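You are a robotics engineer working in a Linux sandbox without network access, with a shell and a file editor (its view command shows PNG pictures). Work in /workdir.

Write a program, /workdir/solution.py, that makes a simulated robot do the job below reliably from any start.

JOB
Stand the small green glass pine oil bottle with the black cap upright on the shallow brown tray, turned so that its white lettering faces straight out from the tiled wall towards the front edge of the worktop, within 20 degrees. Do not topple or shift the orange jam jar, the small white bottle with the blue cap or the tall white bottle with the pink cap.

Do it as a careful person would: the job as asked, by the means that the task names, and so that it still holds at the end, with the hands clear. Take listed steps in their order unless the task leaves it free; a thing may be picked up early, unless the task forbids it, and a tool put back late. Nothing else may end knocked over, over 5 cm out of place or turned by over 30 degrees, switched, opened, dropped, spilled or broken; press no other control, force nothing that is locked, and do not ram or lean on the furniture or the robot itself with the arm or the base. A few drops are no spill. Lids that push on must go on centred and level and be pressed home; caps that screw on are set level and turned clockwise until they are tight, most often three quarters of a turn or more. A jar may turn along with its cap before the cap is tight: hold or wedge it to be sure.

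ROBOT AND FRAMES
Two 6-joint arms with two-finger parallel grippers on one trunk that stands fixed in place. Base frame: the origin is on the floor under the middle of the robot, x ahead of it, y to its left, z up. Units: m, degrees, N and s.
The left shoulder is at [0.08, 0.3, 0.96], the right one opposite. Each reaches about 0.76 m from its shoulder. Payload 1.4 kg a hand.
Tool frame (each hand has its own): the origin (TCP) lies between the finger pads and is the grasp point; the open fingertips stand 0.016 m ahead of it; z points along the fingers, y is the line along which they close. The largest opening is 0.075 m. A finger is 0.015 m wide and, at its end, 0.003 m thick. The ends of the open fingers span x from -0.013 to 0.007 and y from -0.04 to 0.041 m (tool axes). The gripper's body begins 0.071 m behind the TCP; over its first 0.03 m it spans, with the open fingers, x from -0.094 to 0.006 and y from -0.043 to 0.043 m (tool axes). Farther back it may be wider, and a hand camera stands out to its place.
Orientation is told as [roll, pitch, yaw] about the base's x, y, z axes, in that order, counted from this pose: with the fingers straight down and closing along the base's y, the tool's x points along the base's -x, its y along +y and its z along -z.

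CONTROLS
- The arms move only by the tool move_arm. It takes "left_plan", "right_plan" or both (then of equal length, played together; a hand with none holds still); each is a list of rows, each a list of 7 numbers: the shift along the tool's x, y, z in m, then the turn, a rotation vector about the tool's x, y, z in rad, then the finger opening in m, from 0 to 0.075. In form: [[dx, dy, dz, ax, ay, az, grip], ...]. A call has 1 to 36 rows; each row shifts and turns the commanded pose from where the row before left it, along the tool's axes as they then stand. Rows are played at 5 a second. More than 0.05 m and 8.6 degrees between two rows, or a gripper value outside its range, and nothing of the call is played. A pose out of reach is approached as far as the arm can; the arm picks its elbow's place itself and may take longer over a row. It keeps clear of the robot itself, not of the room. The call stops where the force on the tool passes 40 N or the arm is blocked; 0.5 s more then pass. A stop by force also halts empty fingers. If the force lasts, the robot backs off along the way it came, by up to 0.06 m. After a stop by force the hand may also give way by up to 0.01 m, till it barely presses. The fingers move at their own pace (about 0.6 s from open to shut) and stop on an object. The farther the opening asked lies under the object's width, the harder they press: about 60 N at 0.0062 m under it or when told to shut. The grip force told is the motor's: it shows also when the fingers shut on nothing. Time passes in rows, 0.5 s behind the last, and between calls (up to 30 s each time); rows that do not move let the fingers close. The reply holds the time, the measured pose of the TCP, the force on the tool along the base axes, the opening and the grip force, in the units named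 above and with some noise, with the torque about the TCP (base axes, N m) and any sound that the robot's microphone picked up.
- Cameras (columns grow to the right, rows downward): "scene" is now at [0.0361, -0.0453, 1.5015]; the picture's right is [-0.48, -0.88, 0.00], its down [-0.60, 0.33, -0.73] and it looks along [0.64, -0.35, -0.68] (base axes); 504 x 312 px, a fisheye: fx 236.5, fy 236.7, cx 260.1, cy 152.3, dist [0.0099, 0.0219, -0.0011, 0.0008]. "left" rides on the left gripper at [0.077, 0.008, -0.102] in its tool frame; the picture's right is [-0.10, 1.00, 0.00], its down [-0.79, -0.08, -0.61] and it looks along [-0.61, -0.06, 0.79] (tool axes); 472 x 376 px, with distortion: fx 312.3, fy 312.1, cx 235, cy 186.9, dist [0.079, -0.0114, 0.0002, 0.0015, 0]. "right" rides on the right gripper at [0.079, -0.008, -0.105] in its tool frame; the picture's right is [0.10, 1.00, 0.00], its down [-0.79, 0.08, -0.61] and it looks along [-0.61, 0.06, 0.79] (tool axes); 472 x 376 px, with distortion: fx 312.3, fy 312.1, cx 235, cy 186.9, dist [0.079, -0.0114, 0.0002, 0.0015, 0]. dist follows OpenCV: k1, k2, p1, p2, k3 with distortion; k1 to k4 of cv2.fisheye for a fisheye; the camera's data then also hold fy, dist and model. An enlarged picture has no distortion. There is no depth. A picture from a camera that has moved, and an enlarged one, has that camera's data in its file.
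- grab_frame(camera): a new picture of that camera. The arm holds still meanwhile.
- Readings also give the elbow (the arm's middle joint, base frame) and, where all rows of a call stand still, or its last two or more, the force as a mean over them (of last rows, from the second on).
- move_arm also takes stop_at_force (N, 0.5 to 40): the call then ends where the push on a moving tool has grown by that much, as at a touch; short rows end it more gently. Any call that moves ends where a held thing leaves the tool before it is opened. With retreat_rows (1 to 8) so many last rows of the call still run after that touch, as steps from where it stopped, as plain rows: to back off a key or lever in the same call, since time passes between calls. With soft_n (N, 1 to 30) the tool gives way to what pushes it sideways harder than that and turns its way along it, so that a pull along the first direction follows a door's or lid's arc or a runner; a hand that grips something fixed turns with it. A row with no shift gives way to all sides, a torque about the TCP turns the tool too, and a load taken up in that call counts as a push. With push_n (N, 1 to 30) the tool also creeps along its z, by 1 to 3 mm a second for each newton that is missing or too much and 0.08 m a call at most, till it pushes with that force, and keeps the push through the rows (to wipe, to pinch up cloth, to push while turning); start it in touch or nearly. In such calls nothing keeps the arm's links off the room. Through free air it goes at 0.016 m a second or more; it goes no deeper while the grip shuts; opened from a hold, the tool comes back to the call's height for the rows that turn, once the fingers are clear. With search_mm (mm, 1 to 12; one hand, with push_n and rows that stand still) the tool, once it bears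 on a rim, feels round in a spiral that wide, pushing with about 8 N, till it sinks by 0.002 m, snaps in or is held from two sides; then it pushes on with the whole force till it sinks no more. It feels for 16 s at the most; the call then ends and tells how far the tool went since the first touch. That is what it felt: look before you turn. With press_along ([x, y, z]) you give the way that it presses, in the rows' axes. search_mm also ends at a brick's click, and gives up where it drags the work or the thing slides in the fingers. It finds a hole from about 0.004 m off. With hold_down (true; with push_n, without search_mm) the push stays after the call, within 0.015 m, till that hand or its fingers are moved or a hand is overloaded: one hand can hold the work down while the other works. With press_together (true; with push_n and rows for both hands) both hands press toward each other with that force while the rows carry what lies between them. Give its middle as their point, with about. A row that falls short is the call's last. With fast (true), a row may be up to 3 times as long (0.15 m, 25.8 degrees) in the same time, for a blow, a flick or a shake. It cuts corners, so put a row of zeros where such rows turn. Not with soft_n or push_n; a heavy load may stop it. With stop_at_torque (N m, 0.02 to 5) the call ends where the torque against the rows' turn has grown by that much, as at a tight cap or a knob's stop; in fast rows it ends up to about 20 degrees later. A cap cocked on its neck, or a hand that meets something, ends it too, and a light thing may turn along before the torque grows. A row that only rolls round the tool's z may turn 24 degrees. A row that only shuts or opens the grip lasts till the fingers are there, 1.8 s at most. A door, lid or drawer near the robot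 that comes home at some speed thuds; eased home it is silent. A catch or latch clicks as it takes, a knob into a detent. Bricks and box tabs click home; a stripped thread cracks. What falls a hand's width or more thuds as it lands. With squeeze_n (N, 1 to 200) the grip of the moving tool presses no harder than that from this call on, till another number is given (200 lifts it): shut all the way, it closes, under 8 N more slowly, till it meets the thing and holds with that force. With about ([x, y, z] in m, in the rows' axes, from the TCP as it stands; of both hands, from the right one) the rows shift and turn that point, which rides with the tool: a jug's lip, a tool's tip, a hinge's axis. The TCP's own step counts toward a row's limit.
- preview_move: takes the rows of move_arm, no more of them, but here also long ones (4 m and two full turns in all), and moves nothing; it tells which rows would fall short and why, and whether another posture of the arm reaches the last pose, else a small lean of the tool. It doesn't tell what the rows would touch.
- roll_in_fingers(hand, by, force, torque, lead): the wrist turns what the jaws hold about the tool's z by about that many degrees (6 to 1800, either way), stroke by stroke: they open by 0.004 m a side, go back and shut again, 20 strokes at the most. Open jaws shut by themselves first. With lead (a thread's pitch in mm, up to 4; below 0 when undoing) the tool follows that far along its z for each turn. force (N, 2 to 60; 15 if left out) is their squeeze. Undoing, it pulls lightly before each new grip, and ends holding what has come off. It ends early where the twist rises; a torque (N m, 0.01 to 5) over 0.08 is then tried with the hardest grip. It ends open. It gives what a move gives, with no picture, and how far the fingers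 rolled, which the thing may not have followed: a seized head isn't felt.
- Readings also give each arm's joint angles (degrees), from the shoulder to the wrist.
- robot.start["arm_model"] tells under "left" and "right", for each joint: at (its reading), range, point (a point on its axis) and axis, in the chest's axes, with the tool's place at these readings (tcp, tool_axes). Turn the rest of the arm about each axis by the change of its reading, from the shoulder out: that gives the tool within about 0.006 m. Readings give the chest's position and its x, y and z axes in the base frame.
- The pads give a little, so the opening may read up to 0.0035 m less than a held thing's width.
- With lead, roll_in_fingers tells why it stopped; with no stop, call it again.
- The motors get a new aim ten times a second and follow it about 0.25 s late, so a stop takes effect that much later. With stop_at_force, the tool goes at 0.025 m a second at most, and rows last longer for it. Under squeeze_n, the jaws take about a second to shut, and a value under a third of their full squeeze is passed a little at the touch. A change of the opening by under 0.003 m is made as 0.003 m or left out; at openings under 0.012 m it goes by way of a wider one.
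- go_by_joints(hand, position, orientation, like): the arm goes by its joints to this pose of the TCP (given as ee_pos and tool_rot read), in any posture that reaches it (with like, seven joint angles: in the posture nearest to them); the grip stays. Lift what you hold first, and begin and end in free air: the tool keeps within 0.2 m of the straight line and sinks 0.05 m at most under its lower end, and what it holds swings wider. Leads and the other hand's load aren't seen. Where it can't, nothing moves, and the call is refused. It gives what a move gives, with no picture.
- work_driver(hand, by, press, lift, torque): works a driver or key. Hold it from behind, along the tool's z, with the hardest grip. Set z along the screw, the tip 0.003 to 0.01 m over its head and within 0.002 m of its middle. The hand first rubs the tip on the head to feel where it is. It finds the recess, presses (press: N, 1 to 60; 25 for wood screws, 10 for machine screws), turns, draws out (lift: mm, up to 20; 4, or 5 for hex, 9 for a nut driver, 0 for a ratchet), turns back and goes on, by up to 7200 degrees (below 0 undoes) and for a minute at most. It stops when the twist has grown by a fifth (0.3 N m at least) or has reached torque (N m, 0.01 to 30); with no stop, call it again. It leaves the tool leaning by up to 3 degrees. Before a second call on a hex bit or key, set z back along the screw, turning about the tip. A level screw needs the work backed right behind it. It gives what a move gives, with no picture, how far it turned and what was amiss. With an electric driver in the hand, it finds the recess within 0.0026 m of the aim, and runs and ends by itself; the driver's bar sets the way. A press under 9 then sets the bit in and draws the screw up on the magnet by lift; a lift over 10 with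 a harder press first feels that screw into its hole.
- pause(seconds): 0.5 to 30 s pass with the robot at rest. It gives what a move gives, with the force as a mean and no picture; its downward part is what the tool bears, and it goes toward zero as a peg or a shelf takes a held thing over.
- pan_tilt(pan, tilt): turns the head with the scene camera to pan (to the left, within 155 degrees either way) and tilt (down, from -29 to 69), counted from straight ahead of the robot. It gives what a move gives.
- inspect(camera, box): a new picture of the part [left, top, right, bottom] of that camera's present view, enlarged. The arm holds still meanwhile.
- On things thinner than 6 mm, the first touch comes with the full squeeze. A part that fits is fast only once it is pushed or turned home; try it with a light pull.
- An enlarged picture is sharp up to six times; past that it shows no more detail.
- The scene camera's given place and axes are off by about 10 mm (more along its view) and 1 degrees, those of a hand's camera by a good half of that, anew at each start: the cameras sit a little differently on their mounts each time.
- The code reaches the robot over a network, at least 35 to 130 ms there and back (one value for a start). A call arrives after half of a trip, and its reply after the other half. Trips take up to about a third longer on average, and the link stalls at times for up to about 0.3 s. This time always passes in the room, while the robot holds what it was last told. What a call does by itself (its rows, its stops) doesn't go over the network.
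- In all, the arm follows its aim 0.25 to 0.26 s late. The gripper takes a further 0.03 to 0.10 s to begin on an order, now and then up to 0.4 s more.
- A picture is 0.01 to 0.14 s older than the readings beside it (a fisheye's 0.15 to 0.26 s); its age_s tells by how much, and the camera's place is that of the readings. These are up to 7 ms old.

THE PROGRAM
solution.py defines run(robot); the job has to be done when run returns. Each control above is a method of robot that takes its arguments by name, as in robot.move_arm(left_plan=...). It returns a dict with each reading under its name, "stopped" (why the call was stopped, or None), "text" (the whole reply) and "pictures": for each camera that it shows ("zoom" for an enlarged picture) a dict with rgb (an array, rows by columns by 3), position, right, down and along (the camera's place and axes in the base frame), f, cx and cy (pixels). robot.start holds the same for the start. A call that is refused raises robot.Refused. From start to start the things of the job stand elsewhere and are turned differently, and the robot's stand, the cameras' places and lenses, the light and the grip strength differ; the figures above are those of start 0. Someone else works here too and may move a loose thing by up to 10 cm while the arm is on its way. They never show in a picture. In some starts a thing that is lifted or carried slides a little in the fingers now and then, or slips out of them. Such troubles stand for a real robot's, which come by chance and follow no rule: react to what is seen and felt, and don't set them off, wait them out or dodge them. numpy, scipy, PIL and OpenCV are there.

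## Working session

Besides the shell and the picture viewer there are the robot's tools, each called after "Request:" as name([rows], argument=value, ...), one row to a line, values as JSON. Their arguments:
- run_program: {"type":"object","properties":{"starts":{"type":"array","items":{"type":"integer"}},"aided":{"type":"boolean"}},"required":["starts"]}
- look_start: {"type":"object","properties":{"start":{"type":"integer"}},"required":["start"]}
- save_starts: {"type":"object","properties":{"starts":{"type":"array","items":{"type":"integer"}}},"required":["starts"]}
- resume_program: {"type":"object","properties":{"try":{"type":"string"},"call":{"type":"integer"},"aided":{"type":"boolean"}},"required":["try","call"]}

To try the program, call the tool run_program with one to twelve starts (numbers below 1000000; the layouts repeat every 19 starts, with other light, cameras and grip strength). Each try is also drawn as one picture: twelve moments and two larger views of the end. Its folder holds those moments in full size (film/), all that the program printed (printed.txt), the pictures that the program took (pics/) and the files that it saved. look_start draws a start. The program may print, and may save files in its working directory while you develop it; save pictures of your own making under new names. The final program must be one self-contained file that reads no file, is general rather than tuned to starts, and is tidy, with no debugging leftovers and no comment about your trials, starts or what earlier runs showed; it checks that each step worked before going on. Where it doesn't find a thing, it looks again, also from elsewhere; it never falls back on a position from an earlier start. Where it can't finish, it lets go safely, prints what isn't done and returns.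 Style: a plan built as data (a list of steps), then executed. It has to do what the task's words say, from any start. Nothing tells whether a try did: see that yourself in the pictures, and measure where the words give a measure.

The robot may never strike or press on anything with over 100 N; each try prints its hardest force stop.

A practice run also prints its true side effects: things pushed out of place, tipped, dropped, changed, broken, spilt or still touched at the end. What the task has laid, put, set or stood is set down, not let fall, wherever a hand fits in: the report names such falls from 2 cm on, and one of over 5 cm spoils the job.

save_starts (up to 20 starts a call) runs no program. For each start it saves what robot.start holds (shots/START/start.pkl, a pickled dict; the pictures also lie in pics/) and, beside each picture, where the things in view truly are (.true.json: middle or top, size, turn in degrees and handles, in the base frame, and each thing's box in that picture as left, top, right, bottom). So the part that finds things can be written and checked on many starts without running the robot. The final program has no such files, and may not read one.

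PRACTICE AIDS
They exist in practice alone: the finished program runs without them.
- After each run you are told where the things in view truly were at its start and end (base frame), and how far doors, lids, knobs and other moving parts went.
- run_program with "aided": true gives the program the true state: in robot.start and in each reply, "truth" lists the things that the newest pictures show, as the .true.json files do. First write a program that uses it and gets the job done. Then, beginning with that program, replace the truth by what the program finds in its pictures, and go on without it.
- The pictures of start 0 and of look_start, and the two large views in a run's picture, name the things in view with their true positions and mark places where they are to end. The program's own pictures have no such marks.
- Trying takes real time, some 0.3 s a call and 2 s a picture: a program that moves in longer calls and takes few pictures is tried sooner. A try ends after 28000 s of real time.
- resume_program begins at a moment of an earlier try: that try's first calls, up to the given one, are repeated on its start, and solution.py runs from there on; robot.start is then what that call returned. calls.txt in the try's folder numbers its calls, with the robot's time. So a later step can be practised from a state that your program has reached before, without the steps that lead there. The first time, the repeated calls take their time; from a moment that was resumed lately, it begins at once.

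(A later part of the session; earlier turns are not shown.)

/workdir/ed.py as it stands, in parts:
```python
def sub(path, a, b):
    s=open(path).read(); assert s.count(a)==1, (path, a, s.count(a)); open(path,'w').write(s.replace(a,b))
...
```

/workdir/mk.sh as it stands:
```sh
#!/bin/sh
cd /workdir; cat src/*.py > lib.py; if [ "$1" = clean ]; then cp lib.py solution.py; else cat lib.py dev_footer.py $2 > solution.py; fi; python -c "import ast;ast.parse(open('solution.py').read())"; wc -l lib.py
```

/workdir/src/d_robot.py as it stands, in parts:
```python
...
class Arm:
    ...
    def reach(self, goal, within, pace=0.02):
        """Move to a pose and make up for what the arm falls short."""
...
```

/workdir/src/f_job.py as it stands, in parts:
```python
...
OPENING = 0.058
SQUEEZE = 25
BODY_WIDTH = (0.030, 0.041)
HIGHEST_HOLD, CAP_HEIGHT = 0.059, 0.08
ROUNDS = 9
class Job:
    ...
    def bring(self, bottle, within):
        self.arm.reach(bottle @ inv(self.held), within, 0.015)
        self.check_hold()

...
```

```bash
cd /workdir && cat ed.py brief.py t28.py t29.py; python t28.py; sed -n '/== grip/,$p' runs/030_start120/log.txt | cut -c1-200 | head -70
```

```text
def sub(path, a, b):
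    s=open(path).read(); assert s.count(a)==1, (path, a, s.count(a)); open(path,'w').write(s.replace(a,b))
def between(path, a, b, new):
    s=open(path).read(); assert s.count(a)==1, (path, a, s.count(a)); i=s.index(a); j=s.index(b,i+1) if b else len(s); open(path,'w').write(s[:i]+new+s[j:])
A,B,C,D,E,F=['src/'+n+'.py' for n in 'a_geometry b_things c_vision d_robot e_planner f_job'.split()]
import sys,re
# brief.py RUN_startS [from-marker] : one short line per event
L=open(f'runs/{sys.argv[1]}/log.txt').read()
if len(sys.argv)>2: L=L[L.index(sys.argv[2]):]
out=[];last=None
for l in L.split('\n'):
    b=re.search(r'B (\[.*?\]) yaw (\S+) tilt (\d+)',l); b=f"{b[1].replace(' ','')}y{float(b[2]):.0f}t{b[3]}" if b else None
    if l.startswith('=='): out.append('\n'+l[3:].split('(')[0].strip()[:9]+':')
    elif 'choice' in l: c=l.split(); ch=f"c{c[1]}{c[2][0]} t{c[4]} h{c[6]}>{c[7]}"; out.append(ch)
    elif 'held tcp' in l: out.append('z'+re.search(r'tcp (\[.*?\])',l)[1].replace(' ',''))
    elif ' fit ' in l and 'tray' not in l:
        m=re.search(r'pic(\d+) fit (None|.*?([\d.]+), ([\d.]+)\) )',l); out.append(f"p{m[1]}:"+('None' if m[2]=='None' else f"{m[3]}/{m[4]}"))
    elif 'learn' in l: out.append('L'+re.search(r'learn (\[.*?\] \[.*?\])',l)[1].replace(' ',''))
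    elif 'TROUBLE' in l or '!!' in l or 'sound' in l or 'PUSH' in l or 'TOPP' in l or 'SLIP' in l: out.append(l.strip()[:90])
    if b and b!=last and ' mv ' not in l or (b and b!=last and '-v' in sys.argv): out.append(b); last=b
print(' '.join(out))
import re,glob
for d in sorted(glob.glob('runs/0*_start*')):
    try: L=open(d+'/log.txt').read().split('\n')
    except: continue
    if d[5:8]=='026': continue
    step='';held='';level=None;prev=''
    for i,l in enumerate(L):
        if l.startswith('=='): step=l[3:9]
        m=re.search(r'^   tray \[\d+, -?\d+, (\d+)\]',l)
        if m: level=int(m[1])
        if 'held tcp' in l: held=re.search(r'tcp (\[.*?\])',l)[1]+re.search(r' foot \S+',l)[0] if 'foot' in l else ''
        if 'left the tool' in l and '!!' in l:
            n=L[i+1]; m=re.search(r'mv (\[.*?\]).* w (\S+)',n); p=re.search(r'mv (\[.*?\])',prev)
            w2=[re.search(r' w (\S+)',x)[1] for x in L[i+2:i+6] if ' mv ' in x][:1]
            b=re.search(r'B .*?tilt \d+',n)
            nxt=[x for x in L[i:] if x.startswith('   tray [')][:1]
            print(d[5:],step,re.search(r'row \d+',l)[0],held,p and p[1],'->',m and (m[1],'h',eval(m[1])[2]-level,'w',m[2]),w2,b and b[0], nxt and ('TOPPLED' if 'not upright' in nxt[0] else 'stands'))
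        if ' mv ' in l: prev=l
import re,glob,sys,numpy as np
for pre in sys.argv[1:]:
  for d in sorted(glob.glob(f'runs/{pre}_start*')):
    step='';out=[];b=None
    for l in open(d+'/log.txt'):
        if l.startswith('=='):
            if out and step=='carry ': break
            step=l[3:9]
        m=re.search(r'B (\[.*?\]) yaw \S+ tilt (\d+)',l)
        if m: b=eval(m[1])
        m=re.search(r'foot (-?\d+)',l)
        if m and b and step in('carry ','lift ('): out.append(f"{b[2]-959}/{m[1]}")
    print(d[5:],' '.join(out))
015_start23 carry  row 7 [3, 0, 37] foot 29 [606, 107, 1001] -> ('[582, 76, 1015]', 'h', 80, 'w', '0.021') ['0.021'] B [608, 77, 959] yaw -50.0 tilt 0 stands
017_start3 lift ( row 7 [5, 0, 46] foot 0 [687, 146, 967] -> ('[669, 146, 993]', 'h', 75, 'w', '0.0201') ['0.0201'] B [661, 153, 959] yaw -37.0 tilt 1 stands
018_start103 recove row 5 [2, 1, 63] foot 12 [661, 152, 998] -> ('[666, 152, 1000]', 'h', 72, 'w', '0.0192') ['0.0585'] None stands
018_start106 lift ( row 7 [4, 0, 51] foot 1 [681, 151, 982] -> ('[662, 153, 1015]', 'h', 82, 'w', '0.0212') ['0.0206'] None stands
019_start3 carry  row 8 [2, 1, 37] foot 33 [643, 111, 989] -> ('[617, 77, 1000]', 'h', 81, 'w', '0.0077') ['0.0573'] B [551, 117, 932] yaw -97.0 tilt 90 []
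025_start13 lift ( row 6 [-3, 2, 41] foot 0 [651, 148, 971] -> ('[656, 150, 999]', 'h', 84, 'w', '0.0209') [] B [667, 149, 959] yaw -36.0 tilt 0 []
025_start16 lift ( row 8 [0, 0, 39] foot -3 [489, 154, 937] -> ('[476, 141, 974]', 'h', 72, 'w', '0.0196') ['0.0196'] B [470, 134, 959] yaw 13.0 tilt 0 stands
030_start120 carry  row 5 [-1, 1, 48] foot 32 [622, 87, 995] -> ('[615, 70, 1001]', 'h', 85, 'w', '0.0156') ['0.0'] None TOPPLED
== grip () #21
   pic9 fit ([677, 130, 915], 'axis', [-0.0, 0.0, 1.0], 'dir', -128.9, 0.59, 0.64) 0.6 
   held tcp [-1, 1, 48] turn [0.0, -0.1, -0.2] foot -1 w 0.0353
== lift () #24
   #25 t51.1 mv [658, 130, 981] err [-4, 1, -16] [0.7, 2.5, -0.5] sag [0.0, -1.0, 0.1, -1.7, 0.4, 0.2] w 0.0353  q [17, 43, 63, 19, 107, 12] aim [666, 153, 990] read [665, 154, 973] F [5.4, -0.4, -0.8
   #26 t52.8 mv [662, 129, 997] err [0, 0, 0] [-0.0, 0.1, 0.3] sag [0.0, -1.1, 0.3, -1.9, 0.1, -0.1] w 0.0353  q [17, 42, 63, 17, 108, 12] aim [674, 152, 1015] read [669, 153, 989] F [-1.3, 0.8, -4.4]
   pic10 fit ([657, 129, 949], 'axis', [-0.0, 0.0, 1.0], 'dir', -128.6, 0.59, 0.68) 1.8 
   held tcp [-1, 1, 48] turn [0.0, -0.1, -0.2] foot 33 w 0.0353
== see that nothing has moved () #27
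   pic12 tray fit [517, -57, 916]
   neighbour 44 [715, -147]
   neighbour 218 [538, -115]
   neighbour 337 [583, -255]
   neighbour 98 False
== carry the bottle over the tray and turn it () #30
   #31 t57.4 mv [647, 113, 996] err [-1, -1, -1] [0.0, -0.2, -0.2] sag [-0.1, -0.8, -0.5, -1.2, 0.1, 0.0] w 0.0353  q [19, 39, 69, 14, 107, 11] aim [658, 135, 1008] read [654, 137, 988] F [4.4, -1.2, 
   pic13 fit ([642, 113, 948], 'axis', [-0.0, 0.0, 1.0], 'dir', -132.0, 0.57, 0.68) 0.6 
   held tcp [-2, 1, 48] turn [0.0, -0.1, -0.2] foot 33 w 0.0353
   #33 t59.9 mv [637, 99, 999] err [1, -1, 2] [-0.2, -0.3, 0.2] sag [-0.2, -0.9, -0.1, -1.3, -0.1, -0.2] w 0.0353  q [20, 37, 71, 13, 105, 11] aim [646, 121, 1008] read [644, 123, 991] F [7.5, -1.1, -
   pic14 fit ([633, 98, 951], 'axis', [-0.0, 0.01, 1.0], 'dir', -134.9, 0.58, 0.76) 1.3 
   held tcp [-1, 1, 48] turn [0.0, -0.1, -0.2] foot 36 w 0.0353
   #35 t62.3 mv [622, 87, 995] err [-1, 2, -1] [0.0, 0.2, -0.0] sag [-0.0, -0.7, -0.6, -1.1, 0.1, -0.1] w 0.0353  q [21, 34, 76, 11, 103, 9] aim [632, 107, 1006] read [629, 111, 987] F [5.9, -2.4, -1.
   pic15 fit ([617, 87, 948], 'axis', [0.0, 0.0, 1.0], 'dir', -136.3, 0.57, 0.75) 0.5 
   held tcp [-1, 1, 48] turn [0.0, -0.1, -0.2] foot 32 w 0.0353
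   !! stopped in row 5 (left hand): the held thing left the tool; the commanded pose is now the measured one []
   #37 t65.3 mv [615, 70, 1001] err [3, -2, 5] [-0.1, -1.2, -0.2] sag [0.0, 0.0, 0.0, 0.0, 0.0, 0.0] w 0.0156  q [23, 33, 78, 9, 102, 8] aim [622, 94, 993] read [622, 94, 993] F [1.1, 1.1, -2.2]
   TROUBLE the left arm was stopped: stopped in row 5 (left hand): the held thing left the tool; the commanded pose is now the measured one
== recover () #37
   #38 t67.0 mv [615, 70, 997] err [0, 1, 0] [-0.1, -0.2, 0.0] sag [0.1, 0.2, -0.4, 0.4, 0.0, -0.0] w 0.0  q [23, 33, 79, 7, 102, 8] aim [622, 94, 984] read [622, 94, 989] F [2.5, 0.0, 1.5]
   #39 t68.6 mv [615, 71, 995] err [0, 0, 1] [-0.1, -0.2, 0.0] sag [0.1, 0.3, -0.5, 0.6, 0.0, -0.0] w 0.0  q [23, 33, 80, 6, 102, 8] aim [622, 94, 980] read [622, 94, 986] F [1.1, -0.9, 1.1]
   #40 t70.3 mv [615, 71, 992] err [0, 0, 1] [0.1, 0.1, -0.0] sag [0.1, 0.4, -0.3, 0.2, 0.1, 0.0] w 0.0  q [23, 33, 81, 6, 102, 8] aim [622, 94, 976] read [622, 95, 983] F [-2.7, 1.3, -0.1]
   #41 t72.0 mv [614, 71, 989] err [-1, 0, 2] [0.0, 0.1, -0.0] sag [0.1, 0.5, -0.1, -0.2, 0.1, 0.0] w 0.0  q [23, 33, 81, 6, 102, 8] aim [622, 94, 972] read [621, 95, 981] F [-0.2, -0.4, 1.0]
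   #42 t73.6 mv [615, 70, 986] err [1, -1, 0] [0.1, 0.1, -0.0] sag [0.1, 0.3, 0.4, -0.6, 0.0, 0.0] w 0.0  q [23, 33, 81, 5, 102, 8] aim [622, 94, 968] read [622, 94, 977] F [0.1, 0.8, 2.3]
   #43 t75.2 mv [614, 70, 981] err [0, 0, -1] [0.0, 0.1, -0.0] sag [0.0, 0.3, 0.3, -0.6, 0.0, -0.0] w 0.0  q [23, 34, 82, 4, 102, 8] aim [622, 94, 963] read [622, 94, 972] F [0.3, 0.0, 1.9]
   #44 t76.9 mv [614, 71, 975] err [0, 0, -1] [0.0, -0.0, 0.1] sag [0.1, 0.3, 0.1, -0.3, -0.0, -0.0] w 0.0  q [23, 34, 83, 3, 102, 8] aim [622, 94, 959] read [622, 95, 967] F [-0.2, 0.0, 1.5]
   #45 t78.6 mv [614, 71, 972] err [0, 0, 1] [-0.1, -0.1, 0.0] sag [0.1, 0.3, 0.0, -0.2, -0.0, -0.0] w 0.0  q [23, 34, 83, 2, 102, 8] aim [622, 94, 955] read [622, 95, 963] F [0.3, 0.3, 2.2]
   #46 t80.2 mv [614, 71, 967] err [-1, 0, -1] [0.0, 0.0, -0.1] sag [0.1, 0.4, -0.4, 0.1, 0.1, 0.0] w 0.0  q [23, 34, 84, 1, 102, 8] aim [622, 94, 951] read [621, 95, 958] F [-0.2, 0.9, 2.2]
   #47 t81.9 mv [613, 71, 963] err [0, 0, 0] [0.1, 0.1, 0.1] sag [0.0, 0.4, -0.4, -0.1, -0.1, -0.0] w 0.0  q [23, 34, 85, 1, 102, 8] aim [622, 94, 946] read [621, 95, 954] F [0.6, -0.3, 2.1]
   #48 t83.5 mv [614, 71, 959] err [0, 0, 1] [-0.1, -0.1, 0.0] sag [0.1, 0.4, -0.3, -0.0, -0.0, -0.0] w 0.0  q [23, 35, 85, 0, 102, 8] aim [622, 94, 942] read [621, 95, 951] F [0.0, -0.4, 3.0]
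   #49 t85.2 mv [613, 71, 955] err [0, 0, 0] [0.0, 0.0, -0.1] sag [0.0, 0.5, -0.4, 0.1, 0.0, -0.0] w 0.0  q [23, 35, 86, -1, 102, 8] aim [622, 94, 938] read [621, 95, 946] F [0.1, 0.2, 1.9]
   #50 t86.9 mv [614, 71, 950] err [1, 0, -1] [-0.0, -0.1, 0.1] sag [0.0, 0.3, -0.4, 0.3, -0.1, -0.0] w 0.0  q [23, 35, 86, -2, 102, 8] aim [622, 94, 934] read [622, 95, 942] F [2.4, -0.2, 3.2]
   #51 t88.5 mv [614, 71, 950] err [0, 0, 4] [-0.0, -0.0, -0.0] sag [0.0, 0.6, 0.1, -0.5, -0.1, -0.0] w 0.0  q [23, 35, 86, -2, 102, 8] aim [622, 94, 930] read [622, 94, 942] F [2.6, -0.7, 5.5]
   #52 t90.2 mv [614, 71, 950] err [0, 0, 4] [0.0, 0.0, 0.0] sag [0.0, 0.9, 0.6, -1.2, -0.1, -0.0] w 0.0  q [23, 35, 86, -2, 102, 8] aim [622, 94, 926] read [622, 95, 942] F [3.3, -0.2, 6.9]
   #54 t94.5 mv [557, 78, 977] err [2, 0, -10] [0.0, 0.2, -0.3] sag [0.2, -0.2, -0.2, 0.4, 0.4, 0.2] w 0.0583  q [25, 22, 101, -3, 104, 9] aim [560, 101, 970] read [564, 101, 968] F [4.2, -1.6, -0.7]
   #55 t97.3 mv [554, 80, 1146] err [-3, 2, 0] [0.2, 0.3, 0.0] sag [0.2, 0.3, -0.7, 0.1, 0.3, 0.2] w 0.0583  q [25, 21, 63, 36, 104, 9] aim [560, 99, 1134] read [559, 102, 1136] F [-5.2, 2.2, -2.6]
   #56 t101.8 mv [309, 292, 1096] err [6, 5, -50] [0.7, -19.5, -1.2] sag [0.5, 0.6, -0.5, 0.1, 0.1, 0.6] w 0.0583  q [-1, -8, 86, 82, 91, -2] aim [310, 307, 1088] read [310, 307, 1088] F [1.8, -1.4, 2
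   #57 t104.1 mv [304, 287, 1024] err [1, 0, -14] [0.2, -2.6, -0.4] sag [0.3, -0.3, -0.3, -0.1, -0.0, 0.6] w 0.0583  q [0, 2, 93, 82, 91, -1] aim [306, 299, 1017] read [306, 303, 1019] F [-0.6, 1.0, 0
== survey () #57
   pic17 tray fit [517, -60, 916]
   pic18 fit None 0.1 
   pic18 fit ([599, 39, 915], 'axis', [-0.96, 0.28, -0.0], 'dir', -15.6, 0.71, 0.0) 0.1 
   tray [517, -60, 916] 90.2 facing 180.0 {'jam ': [713, -146], 'blue': [537, -117], 'pink': [582, -254], 'pile': [626, 235]} bottle [581, 38, 935] ['the bottle is not upright', 'the bottle is not on 
== choose a hand () #61
   choice 39.9 left tilt 45.0 head -16.0 40.0 goal [498, 70, 916] [0.0, 0.0, 1.0] 40.0 elbow 83.7 2.0
== check the hand camera () #61
   mount [-4, 0, 2]
== sight the tray () #61
   #62 t110.4 mv [313, 304, 1098] err [8, 2, -48] [0.1, -19.4, -0.3] sag [0.6, 0.0, 0.1, 0.0, 0.2, 1.0] w 0.0583  q [0, -8, 85, 82, 90, -1] aim [313, 302, 1102] read [313, 304, 1098] F [-0.1, -0.8, -2
   #63 t113.8 mv [334, 63, 1144] err [-2, -4, -2] [-0.4, 0.6, 0.3] sag [0.1, -0.1, -0.2, 0.2, 0.4, -0.0] w 0.0583  q [41, 12, 55, 82, 93, 6] aim [334, 61, 1144] read [334, 63, 1144] F [-2.0, 2.4, -5.0
   #64 t115.7 mv [337, 67, 1088] err [1, 1, 2] [0.2, -0.2, 0.3] sag [0.2, -0.1, 0.2, -0.1, 0.1, -0.0] w 0.0583  q [41, 4, 79, 66, 94, 5] aim [337, 69, 1089] read [337, 68, 1088] F [2.3, -3.5, 3.7]
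   learn [9, -21, 11] [-0.5, -0.8, -0.9] left ([-1, 0, 1], [0.4, 0.3, 0.3]) dq [0.6, 0.4, -0.7, -0.9, -0.1, -0.3] [4, -5, 1] q 0.65
== choose the side () #65
   choice 39.9 left tilt 45.0 head -16.0 40.0 goal [498, 70, 916] [0.0, 0.0, 1.0] 40.0 elbow 88.1 1.2
== hover before the bottle (0.15,) #65
   #66 t119.1 mv [344, 54, 1144] err [-1, 1, -2] [0.2, 0.3, -0.0] sag [0.2, 0.3, -0.7, 0.0, 0.1, -0.1] w 0.0583  q [41, 10, 58, 80, 93, 5] aim [337, 66, 1139] read [336, 68, 1139] F [-2.9, 2.7, -3.2]
   #67 t121.6 mv [393, 92, 1148] err [1, 0, 2] [0.0, -0.3, -0.3] sag [0.3, 0.3, -0.5, 0.2, 0.3, 0.4] w 0.0583  q [35, 2, 72, 64, 104, 15] aim [385, 107, 1145] read [385, 107, 1142] F [2.2, -2.2, 2.3]
   #68 t123.6 mv [392, 91, 1063] err [0, -1, 3] [-0.4, -0.3, -0.1] sag [0.2, 0.5, -0.3, 0.2, 0.3, 0.2] w 0.0583  q [36, -5, 100, 43, 104, 15] aim [383, 105, 1057] read [383, 106, 1056] F [2.0, -2.8, 2
   pic20 fit ([600, 32, 927], 'axis', [-0.95, 0.3, -0.03], 'dir', -15.3, 0.57, 0.0) 0.2 
   learn [-19, 6, 8] [0.5, 1.7, 1.4] left ([-12, 3, 5], [0.3, 1.8, 0.3]) dq [0.6, 0.1, -0.4, -0.8, 0.9, 0.1] [-2, -9, 5] q 0.57
== close in (0.085,) #69
```

```bash
cd /workdir && cat x_slip.py x_topple.py x_moved.py; ls runs | tail -5
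```

```text
# dev: let the bottle slip once in the carry, at a chosen distance outside the tray's rim
_bring = Job.bring
_X = dict(done=False)
_AT = {361: 0.012, 554: 0.0, 557: -0.012, 471: 0.06, 178: -0.02, 382: 0.02, 420: -0.004, 499: 0.005, 371: -0.03, 212: 0.1, 414: -0.008}
def _b(job, bottle, within):
    at = _AT.get(int(abs(job.robot.start['pictures']['scene']['position'][0]) * 1e4), 0.0)
    if not _X["done"] and _S["step"].startswith("carry") and job.scene.beyond(place_of(bottle), TRAY_OUTSIDE - 0.004) < at:
        _X["done"] = True; arm = job.arm
        now, new = place_of(arm.tool @ job.held), place_of(bottle)
        a, b = (job.scene.beyond(p, TRAY_OUTSIDE - 0.004) for p in (now, new))
        arm.move(between(arm.tool, bottle @ inv(job.held), np.clip((a - at) / (a - b), 0.05, 1)), 0.015)
        _p("   SLIP at", _mm(job.scene.beyond(place_of(arm.tool @ job.held), TRAY_OUTSIDE - 0.004)))
        job.robot.move_arm(**{arm.hand + "_plan": [[0] * 6 + [0.041], [0] * 6 + [0.0], [0] * 6 + [0.0]]})
        arm.move(between(arm.tool, bottle @ inv(job.held), 0.8), 0.015)
        return job.check_hold()
    _bring(job, bottle, within)
Job.bring = _b
ROUNDS = 5
# dev: first stand the bottle somewhere on the way and push it over; then the job proper
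_run2 = _run
def _topple(robot):
    rng = np.random.default_rng(int(abs(robot.start["pictures"]["scene"]["position"][0]) * 1e4) + _SEED)
    job = Job(robot); job.survey()
    for _, action, arguments in PLAN[:10]: action(job, *arguments)
    arm = job.arm; angle = _DIRS[int(abs(robot.start['pictures']['scene']['position'][0]) * 1e4)] * DEGREE
    d = np.array([np.cos(angle), np.sin(angle), 0]); now = arm.tool @ job.held; away = d[0] > 0.3
    level = job.scene.level; t0 = place_of(job.scene.tray) - [0.52, -0.04, level]
    heading = np.clip(wrap(angle - np.pi), -0.6, 0.2)
    foot = frame(t0 + [0.60, 0.11, level], yawed(heading - bearing(arm.tool[:3, 2])) @ turn_of(now)); _p("PUSH", _dg(angle))
    job.bring(raised(foot, 0.07), 0.01)
    arm.move(frame(place_of(foot) + 0.07 * UP, spin(np.cross(UP, d) * 34 * DEGREE) @ turn_of(foot)) @ inv(job.held)); job.held = None
    arm.set_grip(WIDE_OPEN); arm.move(drawn_back(arm.tool, 0.0, 0.07)); job.park(); _p("TOPPLED")
    return job
def _run(robot):
    try: job = _topple(robot)
    except Trouble as e: print("prelude failed", e); return
    init = Job.__init__
    def again(s, r): init(s, r); s.arms = job.arms
    Job.__init__ = again
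    _run2(robot)
_SEED = 0
_DIRS = {361: 180, 554: 120, 557: 205, 471: 5, 178: 165, 382: 190, 420: -10, 499: 135, 371: 215, 212: 175, 414: 100}
ROUNDS = 5
# dev: the first look round places the bottle or the tray wrongly, as if it had been moved after that look
_sv = Job.survey
_M = dict(n=0)
_BY = {361: ("b", .022, 0), 554: ("b", 0, -.024), 557: ("b", .07, .07), 471: ("b", -.04, .02), 178: ("t", .02, .01), 382: ("t", -.03, .06), 420: ("b", .1, 0)}
def _s(job):
    _sv(job); _M["n"] += 1
    if _M["n"] == 1:
        what, x, y = _BY[int(abs(job.robot.start['pictures']['scene']['position'][0]) * 1e4)]; sh = frame((x, y, 0))
        if what == "b":
            job.bottle = sh @ job.bottle; job.scene = job.scene._replace(bottle=job.scene.bottle._replace(pose=job.bottle))
        else: job.scene = job.scene._replace(tray=sh @ job.scene.tray)
        _p("   SLIP faked", what, x, y)
Job.survey = _s
ROUNDS = 4
030_start117
030_start118
030_start119
030_start120
030_start121
```

```bash
cd /workdir && python - <<'E'
from ed import *
sub(F,"self.arm.reach(bottle @ inv(self.held), within, 0.015)","self.arm.reach(bottle @ inv(self.held), within, CARRY_PACE)")
sub(F,"SQUEEZE = 25\n","SQUEEZE = 25\nCARRY_PACE = 0.005   # a row; so slow that the hand stays with a bottle that slips\n")
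E
./mk.sh
```

```text
1207 lib.py
```

Request:
run_program(starts=[120,3,23,103,106], aided=true)

```text
start 120: the program ran to its end; ended at 206 s after 108 calls; force stops 0; side effects: none; picture: runs/031_start120/film.png
truly, at the start (base frame, m): pine oil bottle middle [0.68, 0.15, 0.959], turned -40.0 degrees; finds tray middle [0.52, -0.04, 0.921], turned -90.0 degrees; ink remover bottle middle [0.54, -0.1, 0.968], turned -90.0 degrees; preserve jar middle [0.708, -0.127, 0.966], turned -159.0 degrees; silk wash bottle middle [0.581, -0.239, 1.005], turned 126.0 degrees; scouring sponge middle [0.628, 0.249, 0.987]; sponge middle [0.625, 0.24, 0.928]; room light switch middle [0.245, -0.79, 1.174], turned to 10.0 degrees (shut -10.0, open 10.0); dish cloth middle [0.641, 0.249, 0.953], its own corners [[0.64, 0.297, 0.946], [0.634, 0.291, 0.947], [0.569, 0.276, 0.941], [0.585, 0.281, 0.95]], 38% lying open; lid middle [0.68, 0.15, 0.997], turned -40.0 degrees; second filling valve middle [0.408, -0.672, 1.368], turned to -0.0 degrees (shut 0.0, open 90.0)
truly, at the end (base frame, m): pine oil bottle middle [0.527, -0.018, 0.963], turned -91.0 degrees; finds tray middle [0.52, -0.04, 0.921], turned -90.0 degrees; ink remover bottle middle [0.54, -0.1, 0.968], turned -90.0 degrees; preserve jar middle [0.708, -0.127, 0.966], turned -159.0 degrees; silk wash bottle middle [0.581, -0.239, 1.005], turned 126.0 degrees; scouring sponge middle [0.628, 0.249, 0.987]; sponge middle [0.625, 0.24, 0.928]; dish cloth middle [0.641, 0.249, 0.953], its own corners [[0.64, 0.297, 0.946], [0.634, 0.291, 0.947], [0.569, 0.276, 0.941], [0.585, 0.281, 0.95]], 38% lying open; lid middle [0.527, -0.018, 1.001], turned -91.0 degrees; second filling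 valve middle [0.408, -0.672, 1.368], turned to -0.0 degrees (shut 0.0, open 90.0)
truly, parts that move: room light switch turns from -10 (shut) to 10 (open) degrees: 10 at the start, 10 to 10 on the way, 10 at the end; second filling valve turns from 0 (shut) to 90 (open) degrees: -0 at the start, -0 to -0 on the way, -0 at the end; tap spout turns from -37 (shut) to 20 (open) degrees: -37 at the start, -37 to -37 on the way, -37 at the end; cold tap turns from 0 (shut) to 90 (open) degrees: 0 at the start, 0 to 0 on the way, 0 at the end; hot tap turns from 0 (shut) to 90 (open) degrees: -0 at the start, -0 to -0 on the way, -0 at the end
Could not lift: the bottle has slid too far down in the fingers.
Done: the bottle stands on the tray with its lettering facing out from the wall.

start 3: the program ran to its end; ended at 131 s after 77 calls; force stops 0; side effects: none; picture: runs/031_start3/film.png
truly, at the start (base frame, m): pine oil bottle middle [0.68, 0.15, 0.959], turned -40.0 degrees; finds tray middle [0.52, -0.04, 0.921], turned -90.0 degrees; ink remover bottle middle [0.54, -0.1, 0.968], turned -90.0 degrees; preserve jar middle [0.682, -0.048, 0.966], turned 117.0 degrees; silk wash bottle middle [0.571, -0.24, 1.005], turned 38.0 degrees; scouring sponge middle [0.628, 0.249, 0.987]; sponge middle [0.625, 0.24, 0.928]; dish cloth middle [0.641, 0.249, 0.953], its own corners [[0.64, 0.297, 0.946], [0.634, 0.291, 0.947], [0.569, 0.276, 0.941], [0.585, 0.281, 0.95]], 38% lying open; room light switch middle [0.245, -0.79, 1.174], turned to 10.0 degrees (shut -10.0, open 10.0); lid middle [0.68, 0.15, 0.997], turned -40.0 degrees; second filling valve middle [0.408, -0.672, 1.368], turned to -0.0 degrees (shut 0.0, open 90.0)
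truly, at the end (base frame, m): pine oil bottle middle [0.525, -0.018, 0.963], turned -90.0 degrees; finds tray middle [0.52, -0.04, 0.921], turned -90.0 degrees; ink remover bottle middle [0.54, -0.1, 0.968], turned -90.0 degrees; preserve jar middle [0.682, -0.048, 0.966], turned 117.0 degrees; silk wash bottle middle [0.571, -0.24, 1.005], turned 38.0 degrees; scouring sponge middle [0.628, 0.249, 0.988]; sponge middle [0.625, 0.24, 0.928]; dish cloth middle [0.641, 0.249, 0.953], its own corners [[0.64, 0.297, 0.946], [0.634, 0.291, 0.947], [0.569, 0.276, 0.941], [0.585, 0.281, 0.95]], 38% lying open; lid middle [0.525, -0.018, 1.001], turned -90.0 degrees; second filling valve middle [0.408, -0.672, 1.368], turned to -0.0 degrees (shut 0.0, open 90.0)
truly, parts that move: room light switch turns from -10 (shut) to 10 (open) degrees: 10 at the start, 10 to 10 on the way, 10 at the end; second filling valve turns from 0 (shut) to 90 (open) degrees: -0 at the start, -0 to -0 on the way, -0 at the end; tap spout turns from -37 (shut) to 20 (open) degrees: -37 at the start, -37 to -37 on the way, -37 at the end; cold tap turns from 0 (shut) to 90 (open) degrees: 0 at the start, 0 to 0 on the way, 0 at the end; hot tap turns from 0 (shut) to 90 (open) degrees: -0 at the start, -0 to -0 on the way, -0 at the end
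Done: the bottle stands on the tray with its lettering facing out from the wall.

start 23: the program ran to its end; ended at 130 s after 77 calls; force stops 0; side effects: none; picture: runs/031_start23/film.png
truly, at the start (base frame, m): pine oil bottle middle [0.68, 0.15, 0.959], turned -40.0 degrees; finds tray middle [0.52, -0.04, 0.921], turned -90.0 degrees; ink remover bottle middle [0.54, -0.1, 0.968], turned -90.0 degrees; preserve jar middle [0.636, -0.069, 0.966], turned 139.0 degrees; silk wash bottle middle [0.561, -0.288, 1.005], turned 146.0 degrees; scouring sponge middle [0.628, 0.249, 0.987]; sponge middle [0.625, 0.24, 0.928]; dish cloth middle [0.641, 0.249, 0.953], its own corners [[0.64, 0.297, 0.946], [0.634, 0.291, 0.947], [0.569, 0.276, 0.941], [0.585, 0.281, 0.95]], 38% lying open; lid middle [0.68, 0.15, 0.997], turned -40.0 degrees
truly, at the end (base frame, m): pine oil bottle middle [0.529, -0.018, 0.963], turned -93.0 degrees; finds tray middle [0.52, -0.04, 0.921], turned -90.0 degrees; ink remover bottle middle [0.54, -0.1, 0.968], turned -90.0 degrees; preserve jar middle [0.636, -0.069, 0.966], turned 139.0 degrees; silk wash bottle middle [0.561, -0.288, 1.005], turned 146.0 degrees; scouring sponge middle [0.628, 0.249, 0.987]; sponge middle [0.625, 0.24, 0.928]; dish cloth middle [0.641, 0.249, 0.953], its own corners [[0.64, 0.297, 0.946], [0.634, 0.291, 0.947], [0.569, 0.276, 0.941], [0.585, 0.281, 0.95]], 38% lying open; lid middle [0.529, -0.018, 1.001], turned -93.0 degrees; second filling valve middle [0.408, -0.672, 1.368], turned to -0.0 degrees (shut 0.0, open 90.0)
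truly, parts that move: tap spout turns from -37 (shut) to 20 (open) degrees: -37 at the start, -37 to -37 on the way, -37 at the end; cold tap turns from 0 (shut) to 90 (open) degrees: 0 at the start, 0 to 0 on the way, 0 at the end; hot tap turns from 0 (shut) to 90 (open) degrees: -0 at the start, -0 to -0 on the way, -0 at the end; second filling valve turns from 0 (shut) to 90 (open) degrees: -0 at the start, -0 to -0 on the way, -0 at the end
Done: the bottle stands on the tray with its lettering facing out from the wall.

start 103: the program ran to its end; ended at 195 s after 110 calls; force stops 0; side effects: none; picture: runs/031_start103/film.png
truly, at the start (base frame, m): pine oil bottle middle [0.68, 0.15, 0.959], turned -40.0 degrees; finds tray middle [0.52, -0.04, 0.921], turned -90.0 degrees; ink remover bottle middle [0.54, -0.1, 0.968], turned -90.0 degrees; preserve jar middle [0.669, 0.041, 0.966], turned -1.0 degrees; silk wash bottle middle [0.558, -0.221, 1.005], turned 172.0 degrees; scouring sponge middle [0.628, 0.249, 0.987]; sponge middle [0.625, 0.24, 0.928]; dish cloth middle [0.641, 0.249, 0.953], its own corners [[0.64, 0.297, 0.946], [0.634, 0.291, 0.947], [0.569, 0.276, 0.941], [0.585, 0.281, 0.95]], 38% lying open; room light switch middle [0.245, -0.79, 1.174], turned to 10.0 degrees (shut -10.0, open 10.0); lid middle [0.68, 0.15, 0.997], turned -40.0 degrees; second filling valve middle [0.408, -0.672, 1.368], turned to -0.0 degrees (shut 0.0, open 90.0)
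truly, at the end (base frame, m): pine oil bottle middle [0.524, -0.018, 0.963], turned -95.0 degrees; finds tray middle [0.52, -0.04, 0.921], turned -90.0 degrees; ink remover bottle middle [0.54, -0.1, 0.968], turned -90.0 degrees; preserve jar middle [0.669, 0.041, 0.966], turned -1.0 degrees; silk wash bottle middle [0.558, -0.221, 1.005], turned 172.0 degrees; scouring sponge middle [0.628, 0.249, 0.988]; sponge middle [0.625, 0.24, 0.928]; dish cloth middle [0.641, 0.249, 0.953], its own corners [[0.64, 0.297, 0.946], [0.634, 0.291, 0.947], [0.569, 0.276, 0.941], [0.585, 0.281, 0.95]], 38% lying open; lid middle [0.524, -0.018, 1.001], turned -95.0 degrees; second filling valve middle [0.408, -0.672, 1.368], turned to -0.0 degrees (shut 0.0, open 90.0)
truly, parts that move: room light switch turns from -10 (shut) to 10 (open) degrees: 10 at the start, 10 to 10 on the way, 10 at the end; second filling valve turns from 0 (shut) to 90 (open) degrees: -0 at the start, -0 to -0 on the way, -0 at the end; tap spout turns from -37 (shut) to 20 (open) degrees: -37 at the start, -37 to -37 on the way, -37 at the end; cold tap turns from 0 (shut) to 90 (open) degrees: 0 at the start, 0 to 0 on the way, 0 at the end; hot tap turns from 0 (shut) to 90 (open) degrees: -0 at the start, -0 to -0 on the way, -0 at the end
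Could not lift: the bottle has slid too far down in the fingers.
Done: the bottle stands on the tray with its lettering facing out from the wall.

start 106: the program ran to its end; ended at 131 s after 76 calls; force stops 0; side effects: none; picture: runs/031_start106/film.png
truly, at the start (base frame, m): pine oil bottle middle [0.68, 0.15, 0.959], turned -40.0 degrees; finds tray middle [0.52, -0.04, 0.921], turned -90.0 degrees; ink remover bottle middle [0.54, -0.1, 0.968], turned -90.0 degrees; preserve jar middle [0.701, -0.093, 0.966], turned -60.0 degrees; silk wash bottle middle [0.584, -0.261, 1.005], turned 165.0 degrees; scouring sponge middle [0.628, 0.249, 0.987]; sponge middle [0.625, 0.24, 0.928]; dish cloth middle [0.641, 0.249, 0.953], its own corners [[0.64, 0.297, 0.946], [0.634, 0.291, 0.947], [0.569, 0.276, 0.941], [0.585, 0.281, 0.95]], 38% lying open; lid middle [0.68, 0.15, 0.997], turned -40.0 degrees
truly, at the end (base frame, m): pine oil bottle middle [0.514, -0.013, 0.963], turned -93.0 degrees; finds tray middle [0.52, -0.04, 0.921], turned -90.0 degrees; ink remover bottle middle [0.54, -0.1, 0.968], turned -90.0 degrees; preserve jar middle [0.701, -0.093, 0.966], turned -60.0 degrees; silk wash bottle middle [0.584, -0.261, 1.005], turned 165.0 degrees; scouring sponge middle [0.628, 0.249, 0.987]; sponge middle [0.625, 0.24, 0.928]; dish cloth middle [0.641, 0.249, 0.953], its own corners [[0.64, 0.297, 0.946], [0.634, 0.291, 0.947], [0.569, 0.276, 0.941], [0.585, 0.281, 0.95]], 38% lying open; lid middle [0.514, -0.013, 1.001], turned -93.0 degrees; second filling valve middle [0.408, -0.672, 1.368], turned to -0.0 degrees (shut 0.0, open 90.0)
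truly, parts that move: tap spout turns from -37 (shut) to 20 (open) degrees: -37 at the start, -37 to -37 on the way, -37 at the end; second filling valve turns from 0 (shut) to 90 (open) degrees: -0 at the start, -0 to -0 on the way, -0 at the end; cold tap turns from 0 (shut) to 90 (open) degrees: 0 at the start, 0 to 0 on the way, 0 at the end; hot tap turns from 0 (shut) to 90 (open) degrees: -0 at the start, -0 to -0 on the way, -0 at the end
Done: the bottle stands on the tray with its lettering facing out from the wall.
```

```bash
cd /workdir && for s in 120 3 23 103 106; do echo "--- $s"; python brief.py 031_start$s '== grip' | grep -v '^survey\|^choose\|^check\|^sight\|^hover\|^close\|^line\|^bring' | cut -c1-700; done
```

```text
--- 120

grip: p9:0.55/0.63 [680,150,959]y-40t0 z[-1,0,48] 
lift: p10:0.52/0.72 [665,151,970]y-39t2 z[1,-3,66] TROUBLE the bottle has slid too far down in the fingers 
recover: 
grip: p19:0.54/0.67 [670,150,959]y-39t0 z[-1,1,43] 
lift: p20:0.55/0.7 [651,152,991]y-39t0 z[-1,0,42] 
see that : 
carry the: p23:0.54/0.69 [638,136,992]y-42t0 z[-1,1,43] p24:0.54/0.78 [627,123,992]y-45t0 z[0,0,42] p25:0.57/0.78 [614,108,990]y-49t0 z[0,1,42] p26:0.56/0.77 [604,94,991]y-51t0 z[-1,1,42] p27:0.61/0.82 [590,79,992]y-56t0 z[-1,1,42] p28:0.59/0.83 [579,62,990]y-60t1 z[0,1,42] p29:0.61/0.82 [566,47,990]y-64t1 z[0,1,42] p30:0.65/0.79 [557,34,990]y-68t0 z[-1,1,42] p31:0.66/0.77 [547,23,989]y-72t1 z[-1,1,42] p32:0.62/0.74 [539,8,992]y-78t0 z[-1,1,42] p33:0.62/0.73 [530,-1,991]y-84t1 z[-1,1,43] p34:0.6/0.69 [523,-17,991]y-91t0 z[-1,1,42] 
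see that : 
lower: p37:0.58/0.7 [523,-15,972]y-91t1 z[-1,1,43] 
set the b: 
let go: 
withdraw: 
--- 3

grip: p9:0.51/0.69 [680,150,959]y-40t0 z[-2,3,42] 
lift: p10:0.54/0.75 [663,153,993]y-40t0 z[-2,1,42] 
see that : 
carry the: p13:0.55/0.71 [649,137,994]y-43t0 z[-2,2,42] p14:0.56/0.72 [636,122,993]y-46t0 z[-2,2,42] p15:0.56/0.75 [624,109,994]y-49t0 z[-2,2,42] p16:0.55/0.78 [613,96,993]y-53t0 z[-2,1,42] p17:0.57/0.81 [602,84,993]y-56t0 z[-2,2,42] p18:0.57/0.81 [586,65,992]y-60t1 z[-2,1,42] p19:0.6/0.8 [575,53,992]y-64t0 z[-2,1,42] p20:0.64/0.8 [562,39,992]y-68t0 z[-2,1,42] p21:0.63/0.77 [552,25,993]y-73t1 z[-1,1,42] p22:0.64/0.76 [543,17,990]y-76t1 z[-2,2,42] p23:0.63/0.73 [532,-1,991]y-82t1 z[-2,1,42] p24:0.61/0.71 [525,-8,991]y-87t0 z[-1,1,42] p25:0.61/0.7 [520,-14,993]y-90t1 z[-1,1,42] 
see that : 
lower: p28:0.62/0.69 [520,-15,976]y-90t1 z[-2,2,42] 
set the b: 
let go: 
withdraw: 
--- 23

grip: p9:0.48/0.79 [680,150,959]y-40t0 z[-2,1,46] 
lift: p10:0.5/0.81 [659,154,989]y-42t2 z[-2,1,48] 
see that : 
carry the: p13:0.5/0.77 [646,138,989]y-46t4 z[-1,0,51] p14:0.5/0.78 [635,123,992]y-49t4 z[-1,-1,51] p15:0.53/0.82 [617,111,989]y-52t3 z[-1,1,51] p16:0.54/0.84 [608,97,990]y-55t3 z[-1,0,50] p17:0.54/0.86 [598,84,991]y-58t3 z[-1,1,50] p18:0.52/0.87 [584,69,991]y-63t3 z[-1,0,50] p19:0.55/0.87 [572,53,991]y-67t3 z[-1,1,51] p20:0.61/0.88 [561,40,992]y-71t4 z[-1,0,50] p21:0.59/0.88 [551,30,991]y-75t3 z[-1,0,51] p22:0.58/0.88 [541,17,990]y-80t3 z[-1,-1,51] p23:0.58/0.88 [534,3,993]y-85t4 z[-1,-1,51] p24:0.54/0.87 [525,-6,995]y-90t4 z[-1,-1,51] p25:0.56/0.87 [522,-13,1000]y-94t4 z[-1,-1,51] 
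see that : 
lower: p28:0.56/0.88 [521,-12,979]y-94t4 z[-1,-1,51] 
set the b: 
let go: 
withdraw: 
--- 103

grip: p9:0.61/0.68 [680,151,959]y-40t0 z[-3,3,47] 
lift: p10:0.54/0.79 [662,151,974]y-44t2 z[-2,1,65] TROUBLE the bottle has slid too far down in the fingers 
recover: 
grip: p19:0.52/0.78 [668,146,959]y-45t0 z[-1,-1,43] 
lift: p20:0.55/0.78 [650,151,993]y-45t0 z[0,-1,43] 
see that : 
carry the: p23:0.55/0.8 [632,139,991]y-49t0 z[-1,0,44] p24:0.57/0.82 [617,124,995]y-53t0 z[-1,-1,43] p25:0.57/0.85 [601,110,992]y-57t0 z[1,-3,44] p26:0.56/0.84 [588,98,992]y-61t0 z[1,-2,43] p27:0.59/0.81 [574,83,994]y-64t0 z[0,-1,43] p28:0.62/0.81 [564,69,991]y-69t0 z[0,-1,44] p29:0.62/0.81 [553,56,992]y-73t0 z[0,-1,43] p30:0.61/0.8 [545,40,992]y-77t0 z[0,-1,43] p31:0.61/0.8 [535,27,991]y-80t1 z[0,-1,43] p32:0.61/0.79 [530,13,995]y-84t0 z[0,-1,44] p33:0.59/0.76 [525,-2,992]y-88t0 z[0,-1,43] p34:0.58/0.75 [519,-14,990]y-92t0 z[-1,-1,43] 
see that : 
lower: p37:0.58/0.76 [518,-15,975]y-92t0 z[0,-1,43] 
set the b: 
let go: 
withdraw: 
--- 106

grip: p9:0.51/0.68 [680,151,959]y-40t0 z[3,-4,48] 
lift: p10:0.57/0.75 [661,152,990]y-40t1 z[4,-4,47] 
see that : 
carry the: p13:0.6/0.74 [649,136,996]y-43t0 z[4,-5,47] p14:0.59/0.77 [633,123,990]y-46t1 z[4,-6,47] p15:0.59/0.78 [621,110,991]y-49t0 z[4,-5,47] p16:0.57/0.77 [606,97,989]y-53t1 z[2,-3,46] p17:0.58/0.79 [599,84,989]y-55t1 z[3,-2,46] p18:0.59/0.83 [585,68,990]y-60t1 z[5,-5,47] p19:0.6/0.75 [564,55,990]y-67t1 z[2,-1,46] p20:0.66/0.73 [558,40,991]y-71t1 z[2,-1,46] p21:0.64/0.72 [547,28,986]y-75t1 z[2,-1,46] p22:0.6/0.76 [537,16,988]y-80t1 z[4,-3,47] p23:0.62/0.69 [525,9,989]y-84t1 z[2,-1,46] p24:0.62/0.64 [517,-4,992]y-89t1 z[2,-1,46] p25:0.64/0.63 [512,-11,989]y-93t1 z[2,-1,46] 
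see that : 
lower: p28:0.61/0.61 [510,-11,973]y-94t1 z[2,-1,46] 
set the b: 
let go: 
withdraw: 
```

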